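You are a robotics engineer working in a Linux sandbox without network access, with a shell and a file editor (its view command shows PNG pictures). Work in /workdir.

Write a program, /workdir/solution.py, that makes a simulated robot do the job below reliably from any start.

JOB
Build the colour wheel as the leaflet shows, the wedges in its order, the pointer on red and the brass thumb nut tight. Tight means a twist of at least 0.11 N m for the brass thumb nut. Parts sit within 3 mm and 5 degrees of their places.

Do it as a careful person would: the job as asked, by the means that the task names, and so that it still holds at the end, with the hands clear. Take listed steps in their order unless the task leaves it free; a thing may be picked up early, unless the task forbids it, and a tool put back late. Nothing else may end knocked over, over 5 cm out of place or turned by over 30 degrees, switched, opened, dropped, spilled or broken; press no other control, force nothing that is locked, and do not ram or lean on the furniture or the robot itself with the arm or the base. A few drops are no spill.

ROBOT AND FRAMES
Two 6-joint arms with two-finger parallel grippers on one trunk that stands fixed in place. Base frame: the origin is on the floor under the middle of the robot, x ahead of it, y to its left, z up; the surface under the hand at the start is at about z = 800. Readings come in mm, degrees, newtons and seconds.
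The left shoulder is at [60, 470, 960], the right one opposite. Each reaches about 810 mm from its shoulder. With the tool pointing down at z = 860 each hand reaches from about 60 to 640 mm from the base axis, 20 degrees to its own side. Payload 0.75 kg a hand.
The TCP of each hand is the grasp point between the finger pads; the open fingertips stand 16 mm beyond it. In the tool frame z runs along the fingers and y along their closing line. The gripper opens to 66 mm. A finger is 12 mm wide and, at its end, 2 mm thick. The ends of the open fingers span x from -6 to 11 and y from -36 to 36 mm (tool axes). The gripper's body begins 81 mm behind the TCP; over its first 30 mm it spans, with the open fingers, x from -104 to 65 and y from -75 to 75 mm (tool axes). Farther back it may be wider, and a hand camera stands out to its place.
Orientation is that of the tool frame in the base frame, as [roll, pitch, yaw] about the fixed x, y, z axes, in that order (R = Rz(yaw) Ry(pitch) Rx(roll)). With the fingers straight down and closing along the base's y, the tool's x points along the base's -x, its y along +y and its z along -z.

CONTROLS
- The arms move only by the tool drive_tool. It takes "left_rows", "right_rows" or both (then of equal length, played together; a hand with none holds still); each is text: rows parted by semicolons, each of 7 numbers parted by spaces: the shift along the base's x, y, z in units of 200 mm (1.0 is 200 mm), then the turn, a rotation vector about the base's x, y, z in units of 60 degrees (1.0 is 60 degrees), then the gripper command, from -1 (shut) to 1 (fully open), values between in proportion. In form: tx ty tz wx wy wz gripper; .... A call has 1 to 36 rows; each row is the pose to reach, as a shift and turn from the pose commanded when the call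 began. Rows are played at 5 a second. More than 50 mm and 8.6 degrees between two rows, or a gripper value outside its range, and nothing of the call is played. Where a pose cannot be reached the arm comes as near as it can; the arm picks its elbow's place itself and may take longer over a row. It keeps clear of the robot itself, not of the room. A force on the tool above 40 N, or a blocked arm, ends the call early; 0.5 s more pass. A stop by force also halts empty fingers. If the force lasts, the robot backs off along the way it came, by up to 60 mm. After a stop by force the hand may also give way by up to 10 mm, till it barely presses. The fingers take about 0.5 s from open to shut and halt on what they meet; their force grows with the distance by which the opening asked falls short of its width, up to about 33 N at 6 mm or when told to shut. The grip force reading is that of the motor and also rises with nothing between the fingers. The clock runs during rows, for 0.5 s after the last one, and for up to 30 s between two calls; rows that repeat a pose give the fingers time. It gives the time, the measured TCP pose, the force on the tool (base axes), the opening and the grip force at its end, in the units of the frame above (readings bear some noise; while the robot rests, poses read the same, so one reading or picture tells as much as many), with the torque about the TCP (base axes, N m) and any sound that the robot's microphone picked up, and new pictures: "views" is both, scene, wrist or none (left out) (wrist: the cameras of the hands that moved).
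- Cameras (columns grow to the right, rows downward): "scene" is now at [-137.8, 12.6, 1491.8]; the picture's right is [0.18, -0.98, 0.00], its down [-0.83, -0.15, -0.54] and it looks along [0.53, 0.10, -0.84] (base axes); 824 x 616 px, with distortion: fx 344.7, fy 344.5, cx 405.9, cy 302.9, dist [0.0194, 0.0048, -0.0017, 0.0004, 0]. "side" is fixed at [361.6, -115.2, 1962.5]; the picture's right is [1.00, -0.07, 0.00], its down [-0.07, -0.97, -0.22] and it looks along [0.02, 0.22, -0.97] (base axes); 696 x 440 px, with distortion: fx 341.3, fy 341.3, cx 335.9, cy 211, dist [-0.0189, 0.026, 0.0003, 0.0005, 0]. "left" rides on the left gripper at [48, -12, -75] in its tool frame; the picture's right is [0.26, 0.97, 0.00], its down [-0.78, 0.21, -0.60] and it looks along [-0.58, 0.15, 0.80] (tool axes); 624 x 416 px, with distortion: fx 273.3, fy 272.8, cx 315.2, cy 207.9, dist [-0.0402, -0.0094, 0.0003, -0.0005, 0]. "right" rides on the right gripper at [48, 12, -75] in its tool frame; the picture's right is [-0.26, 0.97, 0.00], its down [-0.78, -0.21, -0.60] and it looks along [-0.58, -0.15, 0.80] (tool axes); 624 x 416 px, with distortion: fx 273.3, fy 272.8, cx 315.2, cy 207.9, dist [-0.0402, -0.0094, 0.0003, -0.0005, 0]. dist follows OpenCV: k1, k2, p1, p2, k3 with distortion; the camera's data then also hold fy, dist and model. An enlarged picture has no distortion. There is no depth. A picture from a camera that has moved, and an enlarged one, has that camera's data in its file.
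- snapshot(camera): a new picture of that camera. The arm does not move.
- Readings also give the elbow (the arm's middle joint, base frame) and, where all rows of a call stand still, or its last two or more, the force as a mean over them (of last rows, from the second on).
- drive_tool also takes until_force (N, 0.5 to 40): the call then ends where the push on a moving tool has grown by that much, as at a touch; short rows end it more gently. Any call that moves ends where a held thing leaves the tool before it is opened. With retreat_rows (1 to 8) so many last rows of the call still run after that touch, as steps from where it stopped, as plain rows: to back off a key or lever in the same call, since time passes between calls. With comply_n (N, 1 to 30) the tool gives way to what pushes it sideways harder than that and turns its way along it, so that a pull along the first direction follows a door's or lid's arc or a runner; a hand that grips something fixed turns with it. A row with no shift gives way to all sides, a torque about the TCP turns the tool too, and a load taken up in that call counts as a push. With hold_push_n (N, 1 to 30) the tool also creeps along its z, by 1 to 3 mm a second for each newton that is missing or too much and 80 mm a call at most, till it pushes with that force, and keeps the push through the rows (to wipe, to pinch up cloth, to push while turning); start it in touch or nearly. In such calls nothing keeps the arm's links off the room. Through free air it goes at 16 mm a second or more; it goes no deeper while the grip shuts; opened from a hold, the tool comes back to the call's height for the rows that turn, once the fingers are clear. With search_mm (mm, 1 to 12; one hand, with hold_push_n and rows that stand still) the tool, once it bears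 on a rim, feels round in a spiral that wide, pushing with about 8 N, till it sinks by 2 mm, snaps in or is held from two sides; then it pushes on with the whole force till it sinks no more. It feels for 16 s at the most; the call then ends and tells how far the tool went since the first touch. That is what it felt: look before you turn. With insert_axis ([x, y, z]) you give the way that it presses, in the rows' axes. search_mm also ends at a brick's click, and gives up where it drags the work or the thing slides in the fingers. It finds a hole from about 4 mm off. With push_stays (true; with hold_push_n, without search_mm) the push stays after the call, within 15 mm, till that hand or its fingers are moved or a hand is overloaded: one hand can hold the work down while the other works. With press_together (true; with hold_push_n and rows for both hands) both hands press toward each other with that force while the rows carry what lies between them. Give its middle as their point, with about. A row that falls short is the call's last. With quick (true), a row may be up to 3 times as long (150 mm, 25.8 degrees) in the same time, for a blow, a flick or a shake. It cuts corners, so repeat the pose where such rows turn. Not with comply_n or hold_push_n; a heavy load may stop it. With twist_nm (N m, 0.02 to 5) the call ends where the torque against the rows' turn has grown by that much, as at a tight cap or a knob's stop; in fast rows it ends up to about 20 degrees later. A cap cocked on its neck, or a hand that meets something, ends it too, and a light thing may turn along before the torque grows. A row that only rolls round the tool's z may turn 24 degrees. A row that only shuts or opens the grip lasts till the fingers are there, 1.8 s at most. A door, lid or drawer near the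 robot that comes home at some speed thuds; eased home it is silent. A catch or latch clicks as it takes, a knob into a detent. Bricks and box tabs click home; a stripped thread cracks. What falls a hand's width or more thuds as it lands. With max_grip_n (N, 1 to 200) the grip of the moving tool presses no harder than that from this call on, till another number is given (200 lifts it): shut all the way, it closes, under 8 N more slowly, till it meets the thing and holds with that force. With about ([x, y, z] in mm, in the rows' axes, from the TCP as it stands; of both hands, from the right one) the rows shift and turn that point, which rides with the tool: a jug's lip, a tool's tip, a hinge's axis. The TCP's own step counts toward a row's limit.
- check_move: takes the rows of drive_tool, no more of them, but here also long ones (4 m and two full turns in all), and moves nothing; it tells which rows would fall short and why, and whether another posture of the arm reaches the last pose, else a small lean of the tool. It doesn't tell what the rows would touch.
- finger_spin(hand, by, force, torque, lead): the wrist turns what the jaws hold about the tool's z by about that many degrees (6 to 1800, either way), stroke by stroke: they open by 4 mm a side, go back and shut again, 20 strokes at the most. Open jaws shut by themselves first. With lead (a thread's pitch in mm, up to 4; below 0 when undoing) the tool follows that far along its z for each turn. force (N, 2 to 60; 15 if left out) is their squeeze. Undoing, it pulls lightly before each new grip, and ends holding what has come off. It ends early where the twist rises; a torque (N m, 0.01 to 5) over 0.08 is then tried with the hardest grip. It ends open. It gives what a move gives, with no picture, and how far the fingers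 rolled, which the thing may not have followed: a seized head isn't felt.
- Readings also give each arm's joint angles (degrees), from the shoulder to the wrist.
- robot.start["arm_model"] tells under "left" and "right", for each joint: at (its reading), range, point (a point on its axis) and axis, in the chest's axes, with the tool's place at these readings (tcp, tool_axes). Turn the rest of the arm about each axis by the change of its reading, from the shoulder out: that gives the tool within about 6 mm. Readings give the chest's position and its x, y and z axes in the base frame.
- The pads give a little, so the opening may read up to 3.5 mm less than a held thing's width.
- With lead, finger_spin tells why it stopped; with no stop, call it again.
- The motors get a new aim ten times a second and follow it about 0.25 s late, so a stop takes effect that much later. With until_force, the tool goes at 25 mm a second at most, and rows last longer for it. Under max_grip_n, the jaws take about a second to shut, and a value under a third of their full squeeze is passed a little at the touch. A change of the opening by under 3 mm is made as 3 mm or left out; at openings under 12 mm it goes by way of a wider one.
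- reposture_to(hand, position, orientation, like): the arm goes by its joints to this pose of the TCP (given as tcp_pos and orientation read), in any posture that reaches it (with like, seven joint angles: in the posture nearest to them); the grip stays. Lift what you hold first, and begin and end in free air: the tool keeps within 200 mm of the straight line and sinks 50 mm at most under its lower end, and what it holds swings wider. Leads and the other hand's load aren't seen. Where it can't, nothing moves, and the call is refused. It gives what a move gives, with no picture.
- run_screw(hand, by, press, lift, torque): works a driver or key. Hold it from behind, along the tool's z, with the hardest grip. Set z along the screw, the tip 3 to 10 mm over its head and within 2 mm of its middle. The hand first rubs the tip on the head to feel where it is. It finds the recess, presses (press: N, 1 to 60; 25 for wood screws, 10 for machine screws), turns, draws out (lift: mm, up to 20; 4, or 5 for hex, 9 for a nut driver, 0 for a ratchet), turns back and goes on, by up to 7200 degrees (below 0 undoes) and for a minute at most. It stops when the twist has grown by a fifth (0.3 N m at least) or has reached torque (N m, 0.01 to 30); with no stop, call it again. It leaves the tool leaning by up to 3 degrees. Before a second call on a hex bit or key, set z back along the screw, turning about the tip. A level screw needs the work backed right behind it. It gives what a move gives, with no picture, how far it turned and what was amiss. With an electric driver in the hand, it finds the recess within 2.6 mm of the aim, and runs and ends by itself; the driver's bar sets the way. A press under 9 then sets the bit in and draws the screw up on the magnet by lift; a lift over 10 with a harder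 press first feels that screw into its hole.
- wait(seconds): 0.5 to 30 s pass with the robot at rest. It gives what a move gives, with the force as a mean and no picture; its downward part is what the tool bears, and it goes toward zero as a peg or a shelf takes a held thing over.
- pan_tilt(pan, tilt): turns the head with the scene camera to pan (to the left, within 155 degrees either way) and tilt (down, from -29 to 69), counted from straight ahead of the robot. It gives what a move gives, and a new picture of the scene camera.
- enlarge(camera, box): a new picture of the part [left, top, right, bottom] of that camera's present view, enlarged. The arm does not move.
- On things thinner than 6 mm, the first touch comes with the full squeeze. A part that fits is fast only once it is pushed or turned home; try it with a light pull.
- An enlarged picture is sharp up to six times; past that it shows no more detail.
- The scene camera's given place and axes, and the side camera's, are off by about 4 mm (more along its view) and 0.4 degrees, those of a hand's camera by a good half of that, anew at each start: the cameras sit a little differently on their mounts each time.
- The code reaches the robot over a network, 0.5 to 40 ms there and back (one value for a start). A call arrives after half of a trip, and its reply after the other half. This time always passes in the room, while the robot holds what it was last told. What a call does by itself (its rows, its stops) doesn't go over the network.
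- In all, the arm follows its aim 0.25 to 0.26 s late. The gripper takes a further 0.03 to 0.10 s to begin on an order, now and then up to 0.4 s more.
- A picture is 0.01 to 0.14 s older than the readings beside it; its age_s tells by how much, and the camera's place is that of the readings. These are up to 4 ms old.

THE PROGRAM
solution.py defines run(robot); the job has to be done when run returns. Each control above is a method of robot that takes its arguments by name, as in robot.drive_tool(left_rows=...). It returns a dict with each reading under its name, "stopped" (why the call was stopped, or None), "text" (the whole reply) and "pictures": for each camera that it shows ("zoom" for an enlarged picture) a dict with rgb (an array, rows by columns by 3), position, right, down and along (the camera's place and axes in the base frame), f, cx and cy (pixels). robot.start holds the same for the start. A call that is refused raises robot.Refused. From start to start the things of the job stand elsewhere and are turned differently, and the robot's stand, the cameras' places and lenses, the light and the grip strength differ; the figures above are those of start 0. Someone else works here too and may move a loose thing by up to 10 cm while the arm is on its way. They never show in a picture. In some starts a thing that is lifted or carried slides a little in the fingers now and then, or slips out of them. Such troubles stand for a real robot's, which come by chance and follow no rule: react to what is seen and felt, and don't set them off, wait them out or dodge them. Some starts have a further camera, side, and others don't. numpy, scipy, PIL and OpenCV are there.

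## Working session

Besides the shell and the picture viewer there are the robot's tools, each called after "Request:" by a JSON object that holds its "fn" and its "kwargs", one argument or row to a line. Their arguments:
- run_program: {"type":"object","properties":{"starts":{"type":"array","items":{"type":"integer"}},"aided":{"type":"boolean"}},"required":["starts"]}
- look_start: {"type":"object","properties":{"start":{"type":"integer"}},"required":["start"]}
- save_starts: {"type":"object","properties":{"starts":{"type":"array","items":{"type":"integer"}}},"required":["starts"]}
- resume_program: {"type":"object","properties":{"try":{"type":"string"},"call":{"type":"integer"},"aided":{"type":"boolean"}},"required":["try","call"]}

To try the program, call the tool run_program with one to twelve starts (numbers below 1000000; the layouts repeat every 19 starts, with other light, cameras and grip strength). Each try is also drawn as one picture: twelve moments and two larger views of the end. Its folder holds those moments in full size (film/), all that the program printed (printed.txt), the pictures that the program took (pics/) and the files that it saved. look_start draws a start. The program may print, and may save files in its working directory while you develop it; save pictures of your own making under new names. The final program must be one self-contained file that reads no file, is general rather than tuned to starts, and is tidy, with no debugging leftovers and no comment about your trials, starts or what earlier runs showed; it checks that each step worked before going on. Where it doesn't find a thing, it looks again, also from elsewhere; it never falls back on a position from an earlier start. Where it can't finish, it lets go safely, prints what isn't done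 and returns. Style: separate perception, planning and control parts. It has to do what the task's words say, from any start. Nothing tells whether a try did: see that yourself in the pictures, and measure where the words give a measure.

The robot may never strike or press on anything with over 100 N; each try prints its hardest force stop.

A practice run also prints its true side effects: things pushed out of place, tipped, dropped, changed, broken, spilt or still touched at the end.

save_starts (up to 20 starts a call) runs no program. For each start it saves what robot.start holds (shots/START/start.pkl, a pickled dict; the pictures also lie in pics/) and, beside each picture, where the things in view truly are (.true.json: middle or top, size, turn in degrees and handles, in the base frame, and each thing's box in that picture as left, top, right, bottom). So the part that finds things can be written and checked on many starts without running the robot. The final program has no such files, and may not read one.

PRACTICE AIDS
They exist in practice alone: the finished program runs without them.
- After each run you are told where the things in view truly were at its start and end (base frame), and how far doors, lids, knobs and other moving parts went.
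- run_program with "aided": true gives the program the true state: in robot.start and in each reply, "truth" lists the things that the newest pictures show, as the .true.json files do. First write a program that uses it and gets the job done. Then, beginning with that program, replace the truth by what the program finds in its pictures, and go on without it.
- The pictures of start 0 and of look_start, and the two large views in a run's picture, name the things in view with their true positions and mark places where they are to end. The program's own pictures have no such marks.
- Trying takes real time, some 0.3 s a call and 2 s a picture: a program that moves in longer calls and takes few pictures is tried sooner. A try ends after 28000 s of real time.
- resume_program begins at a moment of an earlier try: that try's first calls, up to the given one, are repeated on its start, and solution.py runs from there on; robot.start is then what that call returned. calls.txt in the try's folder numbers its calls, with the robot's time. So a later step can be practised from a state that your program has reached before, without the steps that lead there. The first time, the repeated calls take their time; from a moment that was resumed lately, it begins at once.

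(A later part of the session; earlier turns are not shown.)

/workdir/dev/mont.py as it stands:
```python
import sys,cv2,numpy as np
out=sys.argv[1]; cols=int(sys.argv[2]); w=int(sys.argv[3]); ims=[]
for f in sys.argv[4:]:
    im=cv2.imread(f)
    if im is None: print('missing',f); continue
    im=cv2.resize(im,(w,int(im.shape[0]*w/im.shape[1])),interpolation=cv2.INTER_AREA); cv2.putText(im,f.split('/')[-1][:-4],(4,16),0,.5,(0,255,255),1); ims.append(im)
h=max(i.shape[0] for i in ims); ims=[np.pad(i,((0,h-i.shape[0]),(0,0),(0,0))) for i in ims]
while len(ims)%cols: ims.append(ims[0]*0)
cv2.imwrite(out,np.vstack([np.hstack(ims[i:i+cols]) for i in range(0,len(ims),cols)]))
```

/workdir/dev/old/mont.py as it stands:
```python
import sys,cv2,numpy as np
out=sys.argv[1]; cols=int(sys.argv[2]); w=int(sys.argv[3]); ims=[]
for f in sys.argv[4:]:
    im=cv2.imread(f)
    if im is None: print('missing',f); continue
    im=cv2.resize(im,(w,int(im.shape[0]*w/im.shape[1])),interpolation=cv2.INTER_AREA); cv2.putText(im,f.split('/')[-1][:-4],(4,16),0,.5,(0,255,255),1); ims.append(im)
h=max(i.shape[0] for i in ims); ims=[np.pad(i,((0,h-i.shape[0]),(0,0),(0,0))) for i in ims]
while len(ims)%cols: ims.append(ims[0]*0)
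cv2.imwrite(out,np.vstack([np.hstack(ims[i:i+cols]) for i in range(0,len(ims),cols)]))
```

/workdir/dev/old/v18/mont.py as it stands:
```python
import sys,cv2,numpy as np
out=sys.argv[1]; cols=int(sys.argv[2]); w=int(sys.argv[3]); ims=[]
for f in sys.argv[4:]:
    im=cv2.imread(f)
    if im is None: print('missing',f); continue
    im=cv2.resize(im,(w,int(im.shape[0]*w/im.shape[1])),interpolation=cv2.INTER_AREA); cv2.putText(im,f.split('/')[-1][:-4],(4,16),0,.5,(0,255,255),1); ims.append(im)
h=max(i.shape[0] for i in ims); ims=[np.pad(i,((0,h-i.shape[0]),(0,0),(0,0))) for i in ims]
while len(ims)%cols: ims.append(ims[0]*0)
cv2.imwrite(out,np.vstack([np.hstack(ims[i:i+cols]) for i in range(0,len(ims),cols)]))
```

View /workdir/v/m.png

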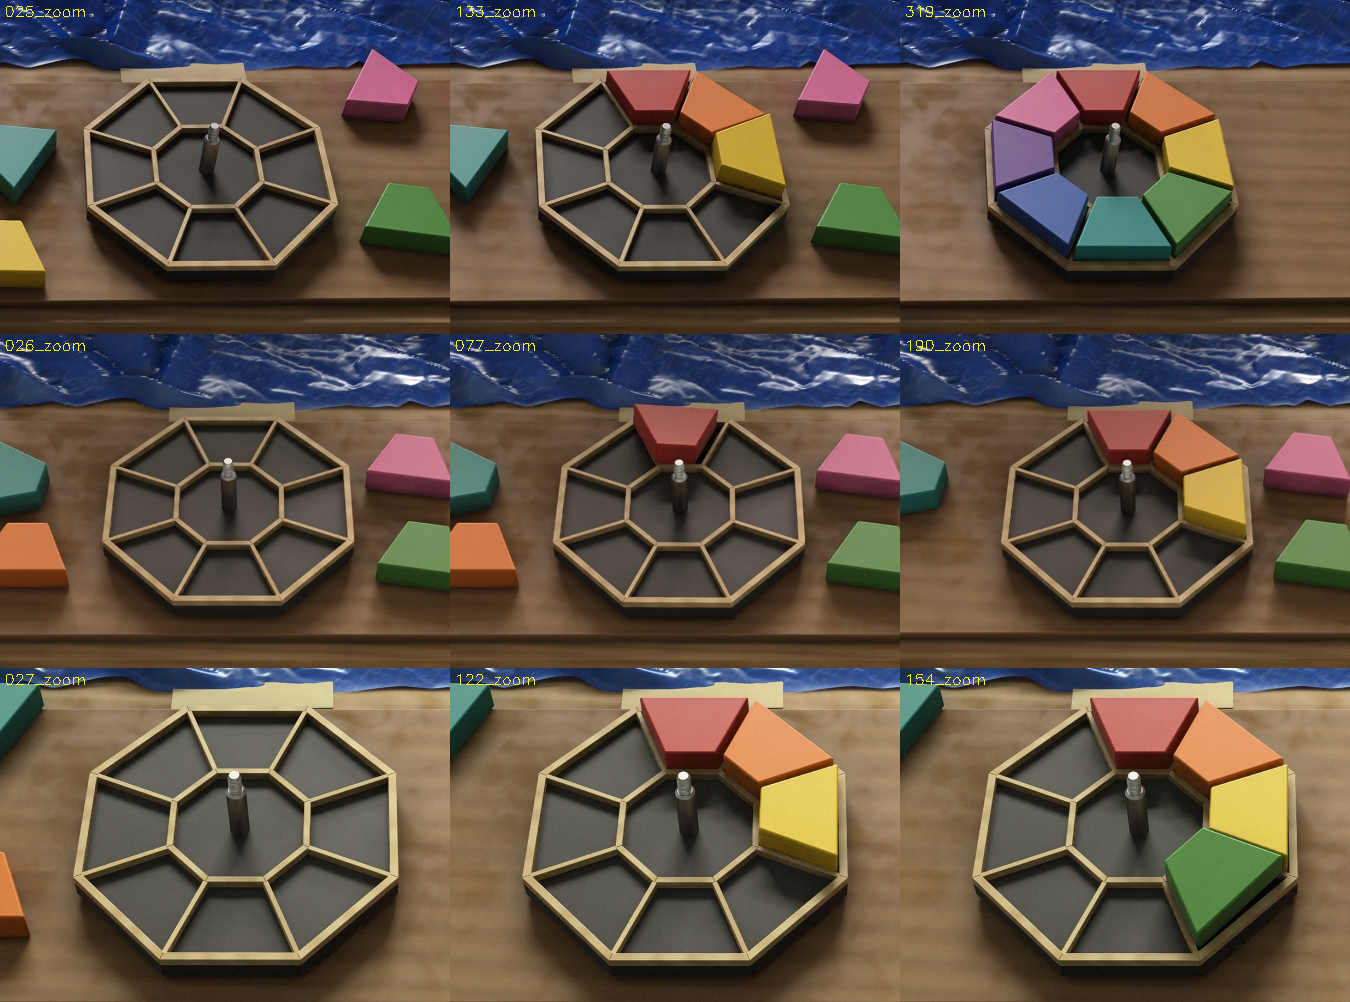

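Request:
{"fn": "run_program", "kwargs": {
  "starts": [152,153,154,155,156,157,158,160,165,168,172,175]
}}

```text
start 152: the program ran to its end; ended at 849 s after 485 calls; force stops 0; side effects: none; picture: runs/037_start152/film.png
truly, at the start (base frame, mm): colour wheel base middle [407.0, 76.0, 843.0], turned -90.0 degrees; red wedge middle [498.0, -176.0, 820.0], turned -82.0 degrees; orange wedge middle [362.0, 232.0, 820.0], turned 180.0 degrees; yellow wedge middle [316.0, 469.0, 820.0], turned 45.0 degrees; green wedge middle [361.0, -73.0, 820.0], turned 170.0 degrees; teal wedge middle [501.0, 341.0, 820.0], turned 18.0 degrees; blue wedge middle [400.0, -336.0, 818.0], turned -177.0 degrees; purple wedge middle [380.0, 364.0, 820.0], turned -25.0 degrees; pink wedge middle [513.0, -98.0, 820.0], turned -110.0 degrees; grey hub middle [468.0, 249.0, 823.0], turned -62.0 degrees; white pointer middle [359.0, -240.0, 814.0], turned 106.0 degrees; brass thumb nut middle [528.0, 435.0, 812.0], turned -152.0 degrees; colour wheel work board middle [407.0, 76.0, 804.0], turned -90.0 degrees
truly, at the end (base frame, mm): colour wheel base middle [402.0, 78.0, 843.0], turned -93.0 degrees; red wedge middle [468.0, 75.0, 835.0], turned -3.0 degrees; orange wedge middle [446.0, 29.0, 835.0], turned -48.0 degrees; yellow wedge middle [398.0, 12.0, 835.0], turned -94.0 degrees; green wedge middle [352.0, 34.0, 835.0], turned -139.0 degrees; teal wedge middle [336.0, 82.0, 835.0], turned 177.0 degrees; blue wedge middle [358.0, 129.0, 835.0], turned 132.0 degrees; purple wedge middle [406.0, 145.0, 835.0], turned 87.0 degrees; pink wedge middle [453.0, 123.0, 835.0], turned 42.0 degrees; grey hub middle [403.0, 78.0, 838.0], turned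 175.0 degrees; white pointer middle [419.0, 77.0, 857.0], turned -93.0 degrees; brass thumb nut middle [402.0, 78.0, 871.0], turned -168.0 degrees
Trying again: the left arm stopped early: stopped in row 15 (left hand): the held thing left the tool; the commanded pose is now the measured one
The hub has slipped from the fingers.
The colour wheel is built.

start 153: the program ran to its end; ended at 995 s after 522 calls; force stops 0; side effects: none; picture: runs/037_start153/film.png
truly, at the start (base frame, mm): colour wheel base middle [516.0, -130.0, 843.0], turned -90.0 degrees; red wedge middle [590.0, -386.0, 820.0], turned 45.0 degrees; orange wedge middle [424.0, 38.0, 820.0], turned 87.0 degrees; yellow wedge middle [641.0, 124.0, 821.0], turned 107.0 degrees; green wedge middle [481.0, -295.0, 820.0], turned -15.0 degrees; teal wedge middle [576.0, 48.0, 820.0], turned -87.0 degrees; blue wedge middle [434.0, -401.0, 820.0], turned -142.0 degrees; purple wedge middle [508.0, 239.0, 820.0], turned 51.0 degrees; pink wedge middle [584.0, -287.0, 820.0], turned 15.0 degrees; grey hub middle [420.0, 212.0, 823.0], turned -179.0 degrees; white pointer middle [561.0, -540.0, 810.0], turned -104.0 degrees; brass thumb nut middle [638.0, 203.0, 812.0], turned -66.0 degrees; colour wheel work board middle [516.0, -130.0, 804.0], turned -90.0 degrees
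truly, at the end (base frame, mm): colour wheel base middle [512.0, -130.0, 843.0], turned -89.0 degrees; red wedge middle [579.0, -129.0, 835.0], turned 1.0 degrees; orange wedge middle [561.0, -177.0, 835.0], turned -43.0 degrees; yellow wedge middle [514.0, -197.0, 835.0], turned -89.0 degrees; green wedge middle [466.0, -178.0, 835.0], turned -134.0 degrees; teal wedge middle [446.0, -132.0, 835.0], turned -178.0 degrees; blue wedge middle [464.0, -85.0, 835.0], turned 136.0 degrees; purple wedge middle [511.0, -64.0, 835.0], turned 92.0 degrees; pink wedge middle [558.0, -82.0, 835.0], turned 46.0 degrees; grey hub middle [512.0, -130.0, 838.0], turned -145.0 degrees; white pointer middle [528.0, -130.0, 857.0], turned -89.0 degrees; brass thumb nut middle [512.0, -130.0, 871.0], turned -49.0 degrees
Trying again: the nut is no longer where it was
The colour wheel is built.

start 154: the program ran to its end; ended at 1057 s after 585 calls; force stops 0; side effects: none; picture: runs/037_start154/film.png
truly, at the start (base frame, mm): colour wheel base middle [416.0, -80.0, 843.0], turned -90.0 degrees; red wedge middle [439.0, -281.0, 820.0], turned 81.0 degrees; orange wedge middle [442.0, 187.0, 820.0], turned -108.0 degrees; yellow wedge middle [529.0, 343.0, 816.0], turned -140.0 degrees; green wedge middle [320.0, -223.0, 820.0], turned 71.0 degrees; teal wedge middle [512.0, 72.0, 820.0], turned -3.0 degrees; blue wedge middle [331.0, -449.0, 820.0], turned -53.0 degrees; purple wedge middle [332.0, 201.0, 820.0], turned 105.0 degrees; pink wedge middle [548.0, -337.0, 821.0], turned 179.0 degrees; grey hub middle [436.0, 301.0, 823.0], turned 96.0 degrees; white pointer middle [522.0, -489.0, 813.0], turned -158.0 degrees; brass thumb nut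 middle [359.0, 125.0, 817.0], turned -40.0 degrees; colour wheel work board middle [416.0, -80.0, 804.0], turned -90.0 degrees
truly, at the end (base frame, mm): colour wheel base middle [414.0, -89.0, 843.0], turned -97.0 degrees; red wedge middle [480.0, -98.0, 835.0], turned -7.0 degrees; orange wedge middle [456.0, -141.0, 835.0], turned -52.0 degrees; yellow wedge middle [407.0, -155.0, 835.0], turned -97.0 degrees; green wedge middle [362.0, -130.0, 835.0], turned -142.0 degrees; teal wedge middle [349.0, -80.0, 835.0], turned 173.0 degrees; blue wedge middle [374.0, -36.0, 835.0], turned 128.0 degrees; purple wedge middle [422.0, -23.0, 835.0], turned 83.0 degrees; pink wedge middle [467.0, -48.0, 835.0], turned 38.0 degrees; grey hub middle [415.0, -89.0, 838.0], turned -110.0 degrees; white pointer middle [430.0, -91.0, 857.0], turned -98.0 degrees; brass thumb nut middle [414.0, -89.0, 871.0], turned -70.0 degrees
Trying again: the right arm stopped early: stopped in row 14 (right hand): the held thing left the tool; the commanded pose is now the measured one
The yellow wedge has slipped from the fingers.
Trying again: the right arm stopped early: stopped in row 10 (right hand): the held thing left the tool; the commanded pose is now the measured one
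The teal wedge has slipped from the fingers.
Trying again: the teal wedge is no longer where it was
Trying again: the teal wedge is no longer where it was
The purple wedge does not sit in its place.
The colour wheel is built.

start 155: the program ran to its end; ended at 986 s after 547 calls; force stops 0; side effects: none; picture: runs/037_start155/film.png
truly, at the start (base frame, mm): colour wheel base middle [402.0, -78.0, 843.0], turned -89.0 degrees; red wedge middle [432.0, -377.0, 820.0], turned -172.0 degrees; orange wedge middle [477.0, 83.0, 821.0], turned 33.0 degrees; yellow wedge middle [342.0, 84.0, 820.0], turned 65.0 degrees; green wedge middle [298.0, -241.0, 820.0], turned 87.0 degrees; teal wedge middle [296.0, 193.0, 820.0], turned -18.0 degrees; blue wedge middle [275.0, -432.0, 820.0], turned 68.0 degrees; purple wedge middle [484.0, 285.0, 819.0], turned 2.0 degrees; pink wedge middle [429.0, -250.0, 820.0], turned 93.0 degrees; grey hub middle [394.0, 334.0, 820.0], turned -126.0 degrees; white pointer middle [385.0, -464.0, 814.0], turned -75.0 degrees; brass thumb nut middle [386.0, 250.0, 817.0], turned 175.0 degrees; colour wheel work board middle [366.0, -80.0, 804.0], turned -90.0 degrees
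truly, at the end (base frame, mm): colour wheel base middle [401.0, -87.0, 843.0], turned -99.0 degrees; red wedge middle [467.0, -97.0, 835.0], turned -9.0 degrees; orange wedge middle [441.0, -141.0, 835.0], turned -54.0 degrees; yellow wedge middle [391.0, -153.0, 835.0], turned -99.0 degrees; green wedge middle [348.0, -127.0, 835.0], turned -144.0 degrees; teal wedge middle [335.0, -77.0, 835.0], turned 171.0 degrees; blue wedge middle [362.0, -33.0, 835.0], turned 126.0 degrees; purple wedge middle [411.0, -21.0, 835.0], turned 81.0 degrees; pink wedge middle [455.0, -48.0, 835.0], turned 36.0 degrees; grey hub middle [401.0, -87.0, 838.0], turned 78.0 degrees; white pointer middle [417.0, -89.0, 857.0], turned -100.0 degrees; brass thumb nut middle [401.0, -87.0, 871.0], turned 112.0 degrees
Trying again: the left arm stopped early: stopped in row 7 (left hand): the held thing left the tool; the commanded pose is now the measured one
The yellow wedge has slipped from the fingers.
Trying again: the left arm stopped early: stopped in row 7 (left hand): the held thing left the tool; the commanded pose is now the measured one
The purple wedge has slipped from the fingers.
The colour wheel is built.

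start 156: the program ran to its end; ended at 1301 s after 721 calls; force stops 0; side effects: none; picture: runs/037_start156/film.png
truly, at the start (base frame, mm): colour wheel base middle [516.0, -30.0, 843.0], turned -90.0 degrees; red wedge middle [540.0, -448.0, 816.0], turned 34.0 degrees; orange wedge middle [437.0, 134.0, 820.0], turned -78.0 degrees; yellow wedge middle [639.0, 118.0, 821.0], turned 87.0 degrees; green wedge middle [471.0, -180.0, 820.0], turned 170.0 degrees; teal wedge middle [539.0, 129.0, 820.0], turned 0.0 degrees; blue wedge middle [421.0, -358.0, 820.0], turned 37.0 degrees; purple wedge middle [471.0, 230.0, 820.0], turned -10.0 degrees; pink wedge middle [566.0, -178.0, 820.0], turned 170.0 degrees; grey hub middle [625.0, 358.0, 823.0], turned 41.0 degrees; white pointer middle [629.0, -339.0, 814.0], turned 164.0 degrees; brass thumb nut middle [641.0, 266.0, 812.0], turned -64.0 degrees; colour wheel work board middle [516.0, -30.0, 804.0], turned -90.0 degrees
truly, at the end (base frame, mm): colour wheel base middle [496.0, -63.0, 843.0], turned -97.0 degrees; red wedge middle [562.0, -70.0, 835.0], turned -7.0 degrees; orange wedge middle [537.0, -115.0, 835.0], turned -52.0 degrees; yellow wedge middle [488.0, -129.0, 835.0], turned -97.0 degrees; green wedge middle [443.0, -103.0, 835.0], turned -142.0 degrees; teal wedge middle [430.0, -55.0, 835.0], turned 173.0 degrees; blue wedge middle [455.0, -10.0, 835.0], turned 128.0 degrees; purple wedge middle [504.0, 4.0, 835.0], turned 82.0 degrees; pink wedge middle [549.0, -21.0, 835.0], turned 38.0 degrees; grey hub middle [496.0, -63.0, 838.0], turned -11.0 degrees; white pointer middle [512.0, -64.0, 857.0], turned -96.0 degrees; brass thumb nut middle [496.0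, -63.0, 871.0], turned 6.0 degrees
Trying again: the right arm stopped early: stopped in row 6 (right hand): the held thing left the tool; the commanded pose is now the measured one
The pointer has slipped from the fingers.
Trying again: the right arm stopped early: stopped in row 2 (right hand): the held thing left the tool; the commanded pose is now the measured one
Trying again: the right arm stopped early: stopped in row 4 (right hand): the held thing left the tool; the commanded pose is now the measured one
The pointer has slipped from the fingers.
Trying again: the pointer is not in the fingers as it should be
Trying again: the right arm stopped early: stopped in row 12 (right hand): the held thing left the tool; the commanded pose is now the measured one
The colour wheel is built.

start 157: the program ran to its end; ended at 902 s after 531 calls; force stops 0; side effects: none; picture: runs/037_start157/film.png
truly, at the start (base frame, mm): colour wheel base middle [466.0, 70.0, 843.0], turned -90.0 degrees; red wedge middle [516.0, -175.0, 820.0], turned 0.0 degrees; orange wedge middle [450.0, 393.0, 820.0], turned 149.0 degrees; yellow wedge middle [433.0, 301.0, 820.0], turned -87.0 degrees; green wedge middle [421.0, -80.0, 820.0], turned 170.0 degrees; teal wedge middle [573.0, 216.0, 820.0], turned 115.0 degrees; blue wedge middle [379.0, -185.0, 820.0], turned 44.0 degrees; purple wedge middle [368.0, 417.0, 820.0], turned 172.0 degrees; pink wedge middle [574.0, -78.0, 820.0], turned 118.0 degrees; grey hub middle [540.0, 326.0, 823.0], turned 43.0 degrees; white pointer middle [520.0, -336.0, 812.0], turned -87.0 degrees; brass thumb nut middle [360.0, 288.0, 817.0], turned 72.0 degrees; colour wheel work board middle [466.0, 70.0, 804.0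], turned -90.0 degrees
truly, at the end (base frame, mm): colour wheel base middle [454.0, 72.0, 843.0], turned -92.0 degrees; red wedge middle [521.0, 69.0, 835.0], turned -2.0 degrees; orange wedge middle [500.0, 24.0, 835.0], turned -47.0 degrees; yellow wedge middle [452.0, 6.0, 835.0], turned -91.0 degrees; green wedge middle [406.0, 26.0, 835.0], turned -137.0 degrees; teal wedge middle [387.0, 74.0, 835.0], turned 178.0 degrees; blue wedge middle [409.0, 120.0, 835.0], turned 133.0 degrees; purple wedge middle [456.0, 139.0, 835.0], turned 88.0 degrees; pink wedge middle [504.0, 118.0, 835.0], turned 43.0 degrees; grey hub middle [454.0, 72.0, 838.0], turned 102.0 degrees; white pointer middle [470.0, 71.0, 857.0], turned -91.0 degrees; brass thumb nut middle [454.0, 72.0, 871.0], turned -124.0 degrees
Trying again: the left arm stopped early: stopped in row 10 (left hand): the held thing left the tool; the commanded pose is now the measured one
The orange wedge has slipped from the fingers.
The colour wheel is built.

start 158: the program ran to its end; ended at 747 s after 423 calls; force stops 0; side effects: none; picture: runs/037_start158/film.png
truly, at the start (base frame, mm): colour wheel base middle [366.0, 20.0, 843.0], turned -90.0 degrees; red wedge middle [334.0, -206.0, 820.0], turned -90.0 degrees; orange wedge middle [283.0, 168.0, 820.0], turned -100.0 degrees; yellow wedge middle [354.0, 302.0, 820.0], turned -8.0 degrees; green wedge middle [289.0, -130.0, 820.0], turned 166.0 degrees; teal wedge middle [418.0, 175.0, 820.0], turned 0.0 degrees; blue wedge middle [302.0, -307.0, 820.0], turned -5.0 degrees; purple wedge middle [274.0, 308.0, 820.0], turned -18.0 degrees; pink wedge middle [416.0, -128.0, 820.0], turned 170.0 degrees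; grey hub middle [439.0, 411.0, 823.0], turned -25.0 degrees; white pointer middle [446.0, -237.0, 814.0], turned 28.0 degrees; brass thumb nut middle [327.0, 405.0, 817.0], turned 81.0 degrees; colour wheel work board middle [366.0, 20.0, 804.0], turned -90.0 degrees
truly, at the end (base frame, mm): colour wheel base middle [359.0, 24.0, 843.0], turned -96.0 degrees; red wedge middle [426.0, 17.0, 835.0], turned -5.0 degrees; orange wedge middle [402.0, -28.0, 835.0], turned -51.0 degrees; yellow wedge middle [353.0, -43.0, 835.0], turned -95.0 degrees; green wedge middle [308.0, -19.0, 835.0], turned -141.0 degrees; teal wedge middle [293.0, 30.0, 835.0], turned 174.0 degrees; blue wedge middle [317.0, 75.0, 835.0], turned 129.0 degrees; purple wedge middle [366.0, 91.0, 835.0], turned 84.0 degrees; pink wedge middle [411.0, 66.0, 835.0], turned 40.0 degrees; grey hub middle [360.0, 24.0, 838.0], turned -165.0 degrees; white pointer middle [376.0, 22.0, 857.0], turned -95.0 degrees; brass thumb nut middle [359.0, 24.0, 871.0], turned 31.0 degrees
The colour wheel is built.

start 160: the program ran to its end; ended at 890 s after 485 calls; force stops 0; side effects: none; picture: runs/037_start160/film.png
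truly, at the start (base frame, mm): colour wheel base middle [465.0, 60.0, 843.0], turned -90.0 degrees; red wedge middle [545.0, -190.0, 820.0], turned -86.0 degrees; orange wedge middle [409.0, 217.0, 820.0], turned 147.0 degrees; yellow wedge middle [544.0, 318.0, 820.0], turned 25.0 degrees; green wedge middle [421.0, -91.0, 820.0], turned 170.0 degrees; teal wedge middle [562.0, 217.0, 820.0], turned 107.0 degrees; blue wedge middle [435.0, -218.0, 820.0], turned -76.0 degrees; purple wedge middle [419.0, 319.0, 820.0], turned -10.0 degrees; pink wedge middle [516.0, -88.0, 820.0], turned 170.0 degrees; grey hub middle [582.0, 446.0, 822.0], turned 60.0 degrees; white pointer middle [516.0, -298.0, 814.0], turned 83.0 degrees; brass thumb nut middle [364.0, 470.0, 809.0], turned 146.0 degrees; colour wheel work board middle [465.0, 60.0, 804.0], turned -90.0 degrees
truly, at the end (base frame, mm): colour wheel base middle [461.0, 66.0, 843.0], turned -90.0 degrees; red wedge middle [528.0, 66.0, 835.0], turned 0.0 degrees; orange wedge middle [509.0, 18.0, 835.0], turned -46.0 degrees; yellow wedge middle [461.0, -1.0, 835.0], turned -90.0 degrees; green wedge middle [414.0, 18.0, 835.0], turned -135.0 degrees; teal wedge middle [395.0, 66.0, 835.0], turned 179.0 degrees; blue wedge middle [414.0, 114.0, 835.0], turned 134.0 degrees; purple wedge middle [462.0, 133.0, 835.0], turned 89.0 degrees; pink wedge middle [509.0, 113.0, 835.0], turned 45.0 degrees; grey hub middle [462.0, 66.0, 838.0], turned -18.0 degrees; white pointer middle [477.0, 66.0, 857.0], turned -91.0 degrees; brass thumb nut middle [461.0, 66.0, 871.0], turned 4.0 degrees
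The colour wheel is built.

start 165: the program ran to its end; ended at 1056 s after 571 calls; force stops 0; side effects: none; picture: runs/037_start165/film.png
truly, at the start (base frame, mm): colour wheel base middle [516.0, -30.0, 843.0], turned -90.0 degrees; red wedge middle [646.0, -192.0, 818.0], turned -154.0 degrees; orange wedge middle [423.0, 160.0, 820.0], turned 13.0 degrees; yellow wedge middle [568.0, 230.0, 820.0], turned -10.0 degrees; green wedge middle [471.0, -180.0, 820.0], turned 170.0 degrees; teal wedge middle [643.0, 123.0, 821.0], turned 90.0 degrees; blue wedge middle [471.0, -325.0, 820.0], turned 86.0 degrees; purple wedge middle [500.0, 218.0, 820.0], turned -177.0 degrees; pink wedge middle [566.0, -178.0, 820.0], turned 170.0 degrees; grey hub middle [487.0, 311.0, 823.0], turned -18.0 degrees; white pointer middle [549.0, -402.0, 814.0], turned 6.0 degrees; brass thumb nut middle [639.0, 282.0, 814.0], turned -72.0 degrees; colour wheel work board middle [516.0, -30.0, 804.0], turned -90.0 degrees
truly, at the end (base frame, mm): colour wheel base middle [517.0, -37.0, 843.0], turned -97.0 degrees; red wedge middle [583.0, -45.0, 835.0], turned -7.0 degrees; orange wedge middle [559.0, -90.0, 835.0], turned -52.0 degrees; yellow wedge middle [509.0, -103.0, 835.0], turned -97.0 degrees; green wedge middle [464.0, -79.0, 835.0], turned -142.0 degrees; teal wedge middle [450.0, -30.0, 835.0], turned 173.0 degrees; blue wedge middle [475.0, 15.0, 835.0], turned 128.0 degrees; purple wedge middle [524.0, 29.0, 835.0], turned 83.0 degrees; pink wedge middle [569.0, 4.0, 835.0], turned 38.0 degrees; grey hub middle [517.0, -37.0, 838.0], turned 56.0 degrees; white pointer middle [532.0, -39.0, 857.0], turned -96.0 degrees; brass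 thumb nut middle [517.0, -37.0, 871.0], turned 40.0 degrees
The colour wheel is built.

start 168: the program ran to its end; ended at 1258 s after 674 calls; force stops 0; side effects: none; picture: runs/037_start168/film.png
truly, at the start (base frame, mm): colour wheel base middle [466.0, 20.0, 843.0], turned -90.0 degrees; red wedge middle [471.0, -390.0, 818.0], turned 76.0 degrees; orange wedge middle [421.0, 175.0, 820.0], turned 180.0 degrees; yellow wedge middle [552.0, 276.0, 820.0], turned 18.0 degrees; green wedge middle [421.0, -130.0, 820.0], turned 170.0 degrees; teal wedge middle [495.0, 193.0, 820.0], turned 81.0 degrees; blue wedge middle [382.0, -296.0, 820.0], turned 146.0 degrees; purple wedge middle [380.0, 265.0, 820.0], turned 13.0 degrees; pink wedge middle [516.0, -128.0, 820.0], turned 170.0 degrees; grey hub middle [471.0, 380.0, 823.0], turned -110.0 degrees; white pointer middle [547.0, -401.0, 811.0], turned -169.0 degrees; brass thumb nut middle [389.0, 366.0, 817.0], turned -8.0 degrees; colour wheel work board middle [466.0, 20.0, 804.0], turned -90.0 degrees
truly, at the end (base frame, mm): colour wheel base middle [465.0, 68.0, 843.0], turned -88.0 degrees; red wedge middle [532.0, 71.0, 835.0], turned 2.0 degrees; orange wedge middle [514.0, 23.0, 835.0], turned -43.0 degrees; yellow wedge middle [468.0, 1.0, 835.0], turned -88.0 degrees; green wedge middle [420.0, 19.0, 835.0], turned -133.0 degrees; teal wedge middle [399.0, 65.0, 835.0], turned -178.0 degrees; blue wedge middle [416.0, 113.0, 835.0], turned 138.0 degrees; purple wedge middle [463.0, 135.0, 835.0], turned 92.0 degrees; pink wedge middle [511.0, 117.0, 835.0], turned 47.0 degrees; grey hub middle [465.0, 69.0, 838.0], turned 133.0 degrees; white pointer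 middle [481.0, 70.0, 857.0], turned -87.0 degrees; brass thumb nut middle [465.0, 68.0, 871.0], turned 150.0 degrees
Trying again: the base is not where it was
Trying again: the left arm stopped early: stopped in row 10 (left hand): the held thing left the tool; the commanded pose is now the measured one
The green wedge has slipped from the fingers.
Trying again: the right arm stopped early: stopped in row 8 (right hand): the held thing left the tool; the commanded pose is now the measured one
The blue wedge has slipped from the fingers.
Trying again: the left arm stopped early: stopped in row 10 (left hand): the held thing left the tool; the commanded pose is now the measured one
The pointer has slipped from the fingers.
The colour wheel is built.

start 172: the program ran to its end; ended at 965 s after 509 calls; force stops 0; side effects: none; picture: runs/037_start172/film.png
truly, at the start (base frame, mm): colour wheel base middle [516.0, -130.0, 843.0], turned -90.0 degrees; red wedge middle [590.0, -386.0, 820.0], turned 45.0 degrees; orange wedge middle [424.0, 38.0, 820.0], turned 87.0 degrees; yellow wedge middle [641.0, 124.0, 821.0], turned 107.0 degrees; green wedge middle [481.0, -295.0, 820.0], turned -14.0 degrees; teal wedge middle [576.0, 48.0, 820.0], turned -87.0 degrees; blue wedge middle [434.0, -401.0, 820.0], turned -142.0 degrees; purple wedge middle [508.0, 239.0, 820.0], turned 51.0 degrees; pink wedge middle [584.0, -287.0, 820.0], turned 15.0 degrees; grey hub middle [420.0, 212.0, 823.0], turned -179.0 degrees; white pointer middle [561.0, -540.0, 810.0], turned -104.0 degrees; brass thumb nut middle [638.0, 203.0, 812.0], turned -66.0 degrees; colour wheel work board middle [516.0, -130.0, 804.0], turned -90.0 degrees
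truly, at the end (base frame, mm): colour wheel base middle [516.0, -131.0, 843.0], turned -92.0 degrees; red wedge middle [582.0, -133.0, 835.0], turned -2.0 degrees; orange wedge middle [562.0, -179.0, 835.0], turned -46.0 degrees; yellow wedge middle [514.0, -197.0, 835.0], turned -92.0 degrees; green wedge middle [468.0, -177.0, 835.0], turned -137.0 degrees; teal wedge middle [449.0, -129.0, 835.0], turned 179.0 degrees; blue wedge middle [470.0, -82.0, 835.0], turned 134.0 degrees; purple wedge middle [518.0, -64.0, 835.0], turned 89.0 degrees; pink wedge middle [564.0, -85.0, 835.0], turned 43.0 degrees; grey hub middle [516.0, -131.0, 838.0], turned -178.0 degrees; white pointer middle [532.0, -132.0, 857.0], turned -93.0 degrees; brass thumb nut middle [516.0, -131.0, 871.0], turned -140.0 degrees
The colour wheel is built.

start 175: the program ran to its end; ended at 1137 s after 635 calls; force stops 0; side effects: none; picture: runs/037_start175/film.png
truly, at the start (base frame, mm): colour wheel base middle [516.0, -30.0, 843.0], turned -90.0 degrees; red wedge middle [540.0, -448.0, 816.0], turned 34.0 degrees; orange wedge middle [437.0, 134.0, 820.0], turned -78.0 degrees; yellow wedge middle [639.0, 118.0, 821.0], turned 87.0 degrees; green wedge middle [471.0, -180.0, 820.0], turned 170.0 degrees; teal wedge middle [539.0, 129.0, 820.0], turned 0.0 degrees; blue wedge middle [421.0, -358.0, 820.0], turned 37.0 degrees; purple wedge middle [471.0, 230.0, 820.0], turned -10.0 degrees; pink wedge middle [566.0, -178.0, 820.0], turned 170.0 degrees; grey hub middle [625.0, 358.0, 823.0], turned 41.0 degrees; white pointer middle [629.0, -339.0, 814.0], turned 164.0 degrees; brass thumb nut middle [641.0, 266.0, 812.0], turned -64.0 degrees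; colour wheel work board middle [516.0, -30.0, 804.0], turned -90.0 degrees
truly, at the end (base frame, mm): colour wheel base middle [519.0, -38.0, 843.0], turned -110.0 degrees; red wedge middle [581.0, -62.0, 835.0], turned -20.0 degrees; orange wedge middle [547.0, -99.0, 835.0], turned -65.0 degrees; yellow wedge middle [496.0, -101.0, 835.0], turned -110.0 degrees; green wedge middle [458.0, -66.0, 835.0], turned -155.0 degrees; teal wedge middle [456.0, -16.0, 835.0], turned 160.0 degrees; blue wedge middle [491.0, 22.0, 835.0], turned 115.0 degrees; purple wedge middle [542.0, 24.0, 835.0], turned 70.0 degrees; pink wedge middle [579.0, -11.0, 835.0], turned 25.0 degrees; grey hub middle [518.0, -38.0, 838.0], turned 20.0 degrees; white pointer middle [534.0, -44.0, 857.0], turned -110.0 degrees; brass thumb nut middle [519.0, -38.0, 871.0], turned 124.0 degrees
Trying again: the pointer is not in the fingers as it should be
The colour wheel is built.
```

```bash
cd /workdir; md5sum solution.py; python3 - <<'E'
import re
s=open('/tmp/m.py').read()
D='''D={
152:"402 78 -93 468 75 -3 446 29 -48 398 12 -94 352 34 -139 336 82 177 358 129 132 406 145 87 453 123 42 403 78 419 77 -93 402 78",
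153:"512 -130 -89 579 -129 1 561 -177 -43 514 -197 -89 466 -178 -134 446 -132 -178 464 -85 136 511 -64 92 558 -82 46 512 -130 528 -130 -89 512 -130",
154:"414 -89 -97 480 -98 -7 456 -141 -52 407 -155 -97 362 -130 -142 349 -80 173 374 -36 128 422 -23 83 467 -48 38 415 -89 430 -91 -98 414 -89",
155:"401 -87 -99 467 -97 -9 441 -141 -54 391 -153 -99 348 -127 -144 335 -77 171 362 -33 126 411 -21 81 455 -48 36 401 -87 417 -89 -100 401 -87",
156:"496 -63 -97 562 -70 -7 537 -115 -52 488 -129 -97 443 -103 -142 430 -55 173 455 -10 128 504 4 82 549 -21 38 496 -63 512 -64 -96 496 -63",
157:"454 72 -92 521 69 -2 500 24 -47 452 6 -91 406 26 -137 387 74 178 409 120 133 456 139 88 504 118 43 454 72 470 71 -91 454 72",
158:"359 24 -96 426 17 -5 402 -28 -51 353 -43 -95 308 -19 -141 293 30 174 317 75 129 366 91 84 411 66 40 360 24 376 22 -95 359 24",
160:"461 66 -90 528 66 0 509 18 -46 461 -1 -90 414 18 -135 395 66 179 414 114 134 462 133 89 509 113 45 462 66 477 66 -91 461 66",
165:"517 -37 -97 583 -45 -7 559 -90 -52 509 -103 -97 464 -79 -142 450 -30 173 475 15 128 524 29 83 569 4 38 517 -37 532 -39 -96 517 -37",
168:"465 68 -88 532 71 2 514 23 -43 468 1 -88 420 19 -133 399 65 -178 416 113 138 463 135 92 511 117 47 465 69 481 70 -87 465 68",
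172:"516 -131 -92 582 -133 -2 562 -179 -46 514 -197 -92 468 -177 -137 449 -129 179 470 -82 134 518 -64 89 564 -85 43 516 -131 532 -132 -93 516 -131",
175:"519 -38 -110 581 -62 -20 547 -99 -65 496 -101 -110 458 -66 -155 456 -16 160 491 22 115 542 24 70 579 -11 25 518 -38 534 -44 -110 519 -38"}
'''
exec(re.sub(r'D=\{.*?\}\n',D,s,flags=re.S))
E
echo; cat runs/03[67]_*/printed.txt | sed -E 's/(red|orange|yellow|green|teal|blue|purple|pink) wedge|pointer|hub|nut/X/; s/(left|right)/H/g; s/row [0-9]+/row/' | cut -c1-110 | sort | uniq -c | sort -rn; grep -l slipped runs/03[67]_*/printed.txt | wc -l
f=""; for s in 152 153 154 155 156 157 158 160 165 168 172 175; do f="$f $(ls runs/037_start$s/pics/*zoom*.png | sort | tail -1)"; done; python3 dev/mont.py /workdir/v/m.png 4 400 $f; ls runs/037_start168/pics | grep scene.png | tr '\n' ' '; python3 dev/mont.py /workdir/v/n.png 3 520 $(ls runs/037_start168/pics/*scene.png | sed -n 2,4p)
```

```text
e7281ef414289b0a94be085c35b3e20b  solution.py
152 wedges 1.5 mm 1 deg | hub 1.0 | pointer 1.0 mm 0 deg | nut 0.0
153 wedges 1.6 mm 1 deg | hub 0.0 | pointer 0.3 mm 0 deg | nut 0.0
154 wedges 1.7 mm 0 deg | hub 1.0 | pointer 0.1 mm 1 deg | nut 0.0
155 wedges 1.4 mm 0 deg | hub 0.0 | pointer 0.5 mm 1 deg | nut 0.0
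156 wedges 1.3 mm 1 deg | hub 0.0 | pointer 1.0 mm 1 deg | nut 0.0
157 wedges 1.2 mm 1 deg | hub 0.0 | pointer 0.4 mm 1 deg | nut 0.0
158 wedges 1.4 mm 1 deg | hub 1.0 | pointer 1.1 mm 1 deg | nut 0.0
160 wedges 1.0 mm 1 deg | hub 1.0 | pointer 0.0 mm 1 deg | nut 0.0
165 wedges 1.3 mm 0 deg | hub 0.0 | pointer 0.9 mm 1 deg | nut 0.0
168 wedges 1.2 mm 1 deg | hub 1.0 | pointer 1.4 mm 1 deg | nut 0.0
172 wedges 1.0 mm 1 deg | hub 0.0 | pointer 0.4 mm 1 deg | nut 0.0
175 wedges 1.5 mm 0 deg | hub 1.0 | pointer 0.5 mm 0 deg | nut 0.0

     24 The colour wheel is built.
     17 Trying again: the H arm stopped early: stopped in row (H hand): the held thing H the tool; the commanded pose 
     15 The X has slipped from the fingers.
      5 Trying again: the X is no longer where it was
      4 The X does not sit in its place.
      2 Trying again: the X is not in the fingers as it should be
      1 Trying again: the fingers missed the X
      1 Trying again: the base is not where it was
8
000_scene.png 007_scene.png 024_scene.png 043_scene.png 213_scene.png 218_scene.png 305_scene.png 310_scene.png 424_scene.png 437_scene.png 454_scene.png 456_scene.png 527_scene.png 532_scene.png 541_scene.png 722_scene.png 
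```

View /workdir/v/m.png

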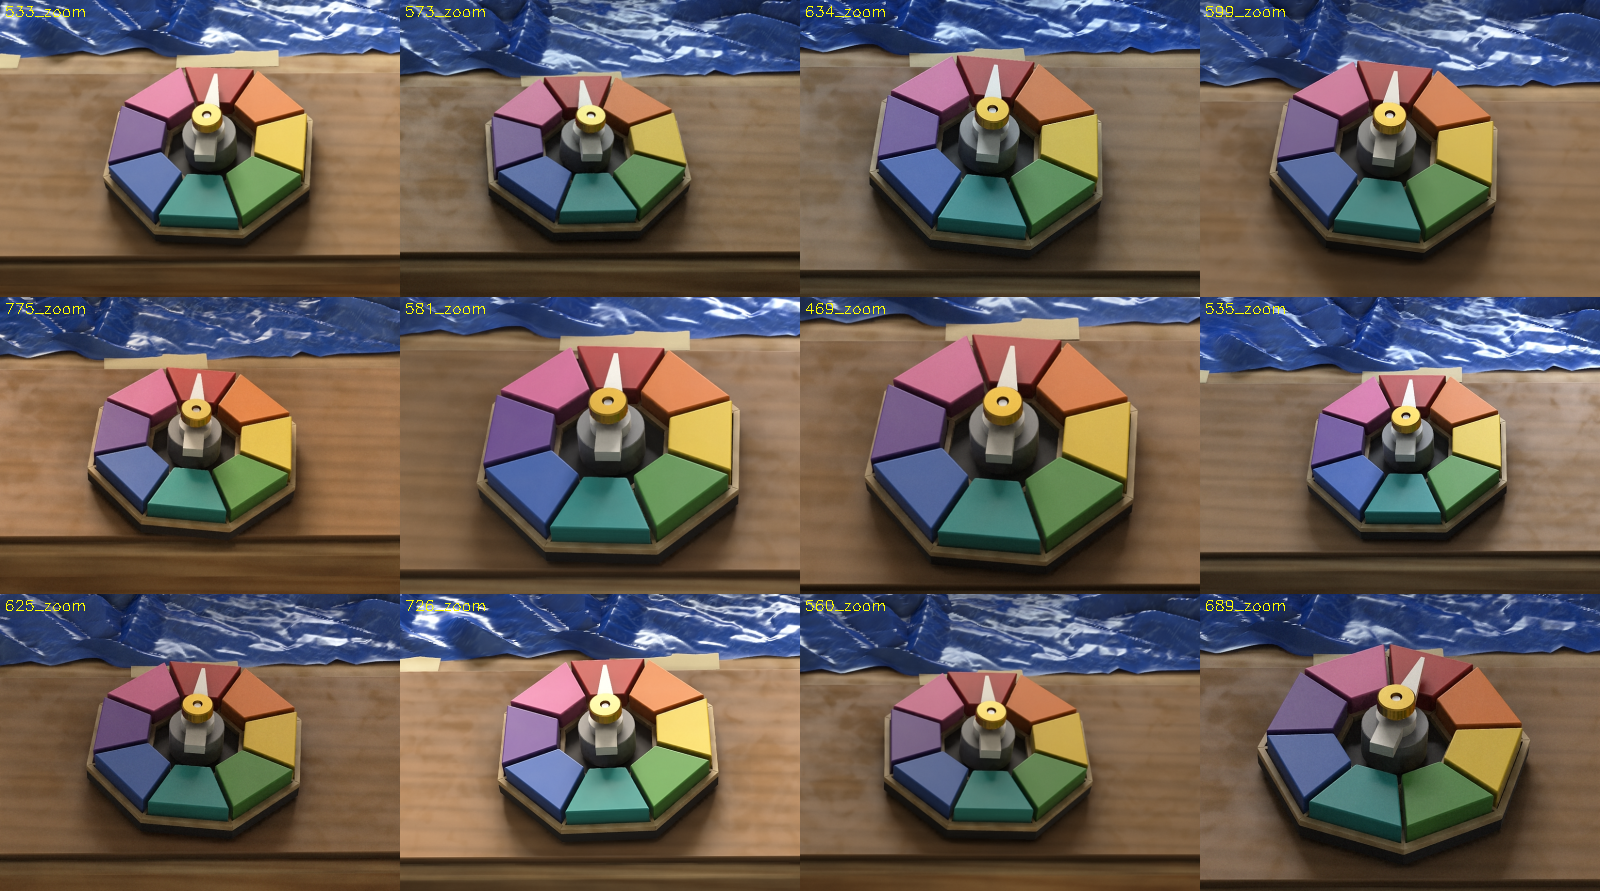

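View /workdir/v/n.png

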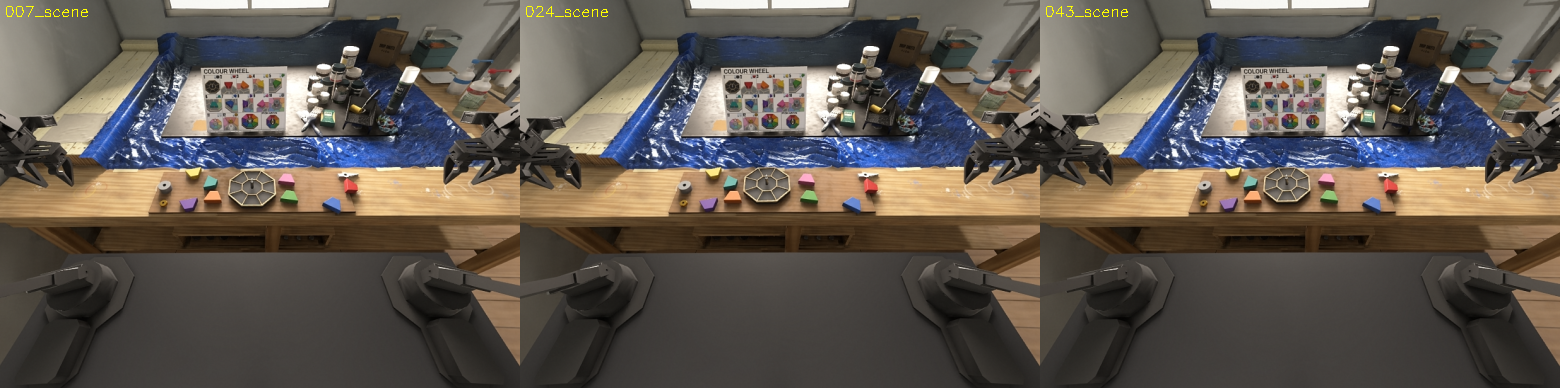

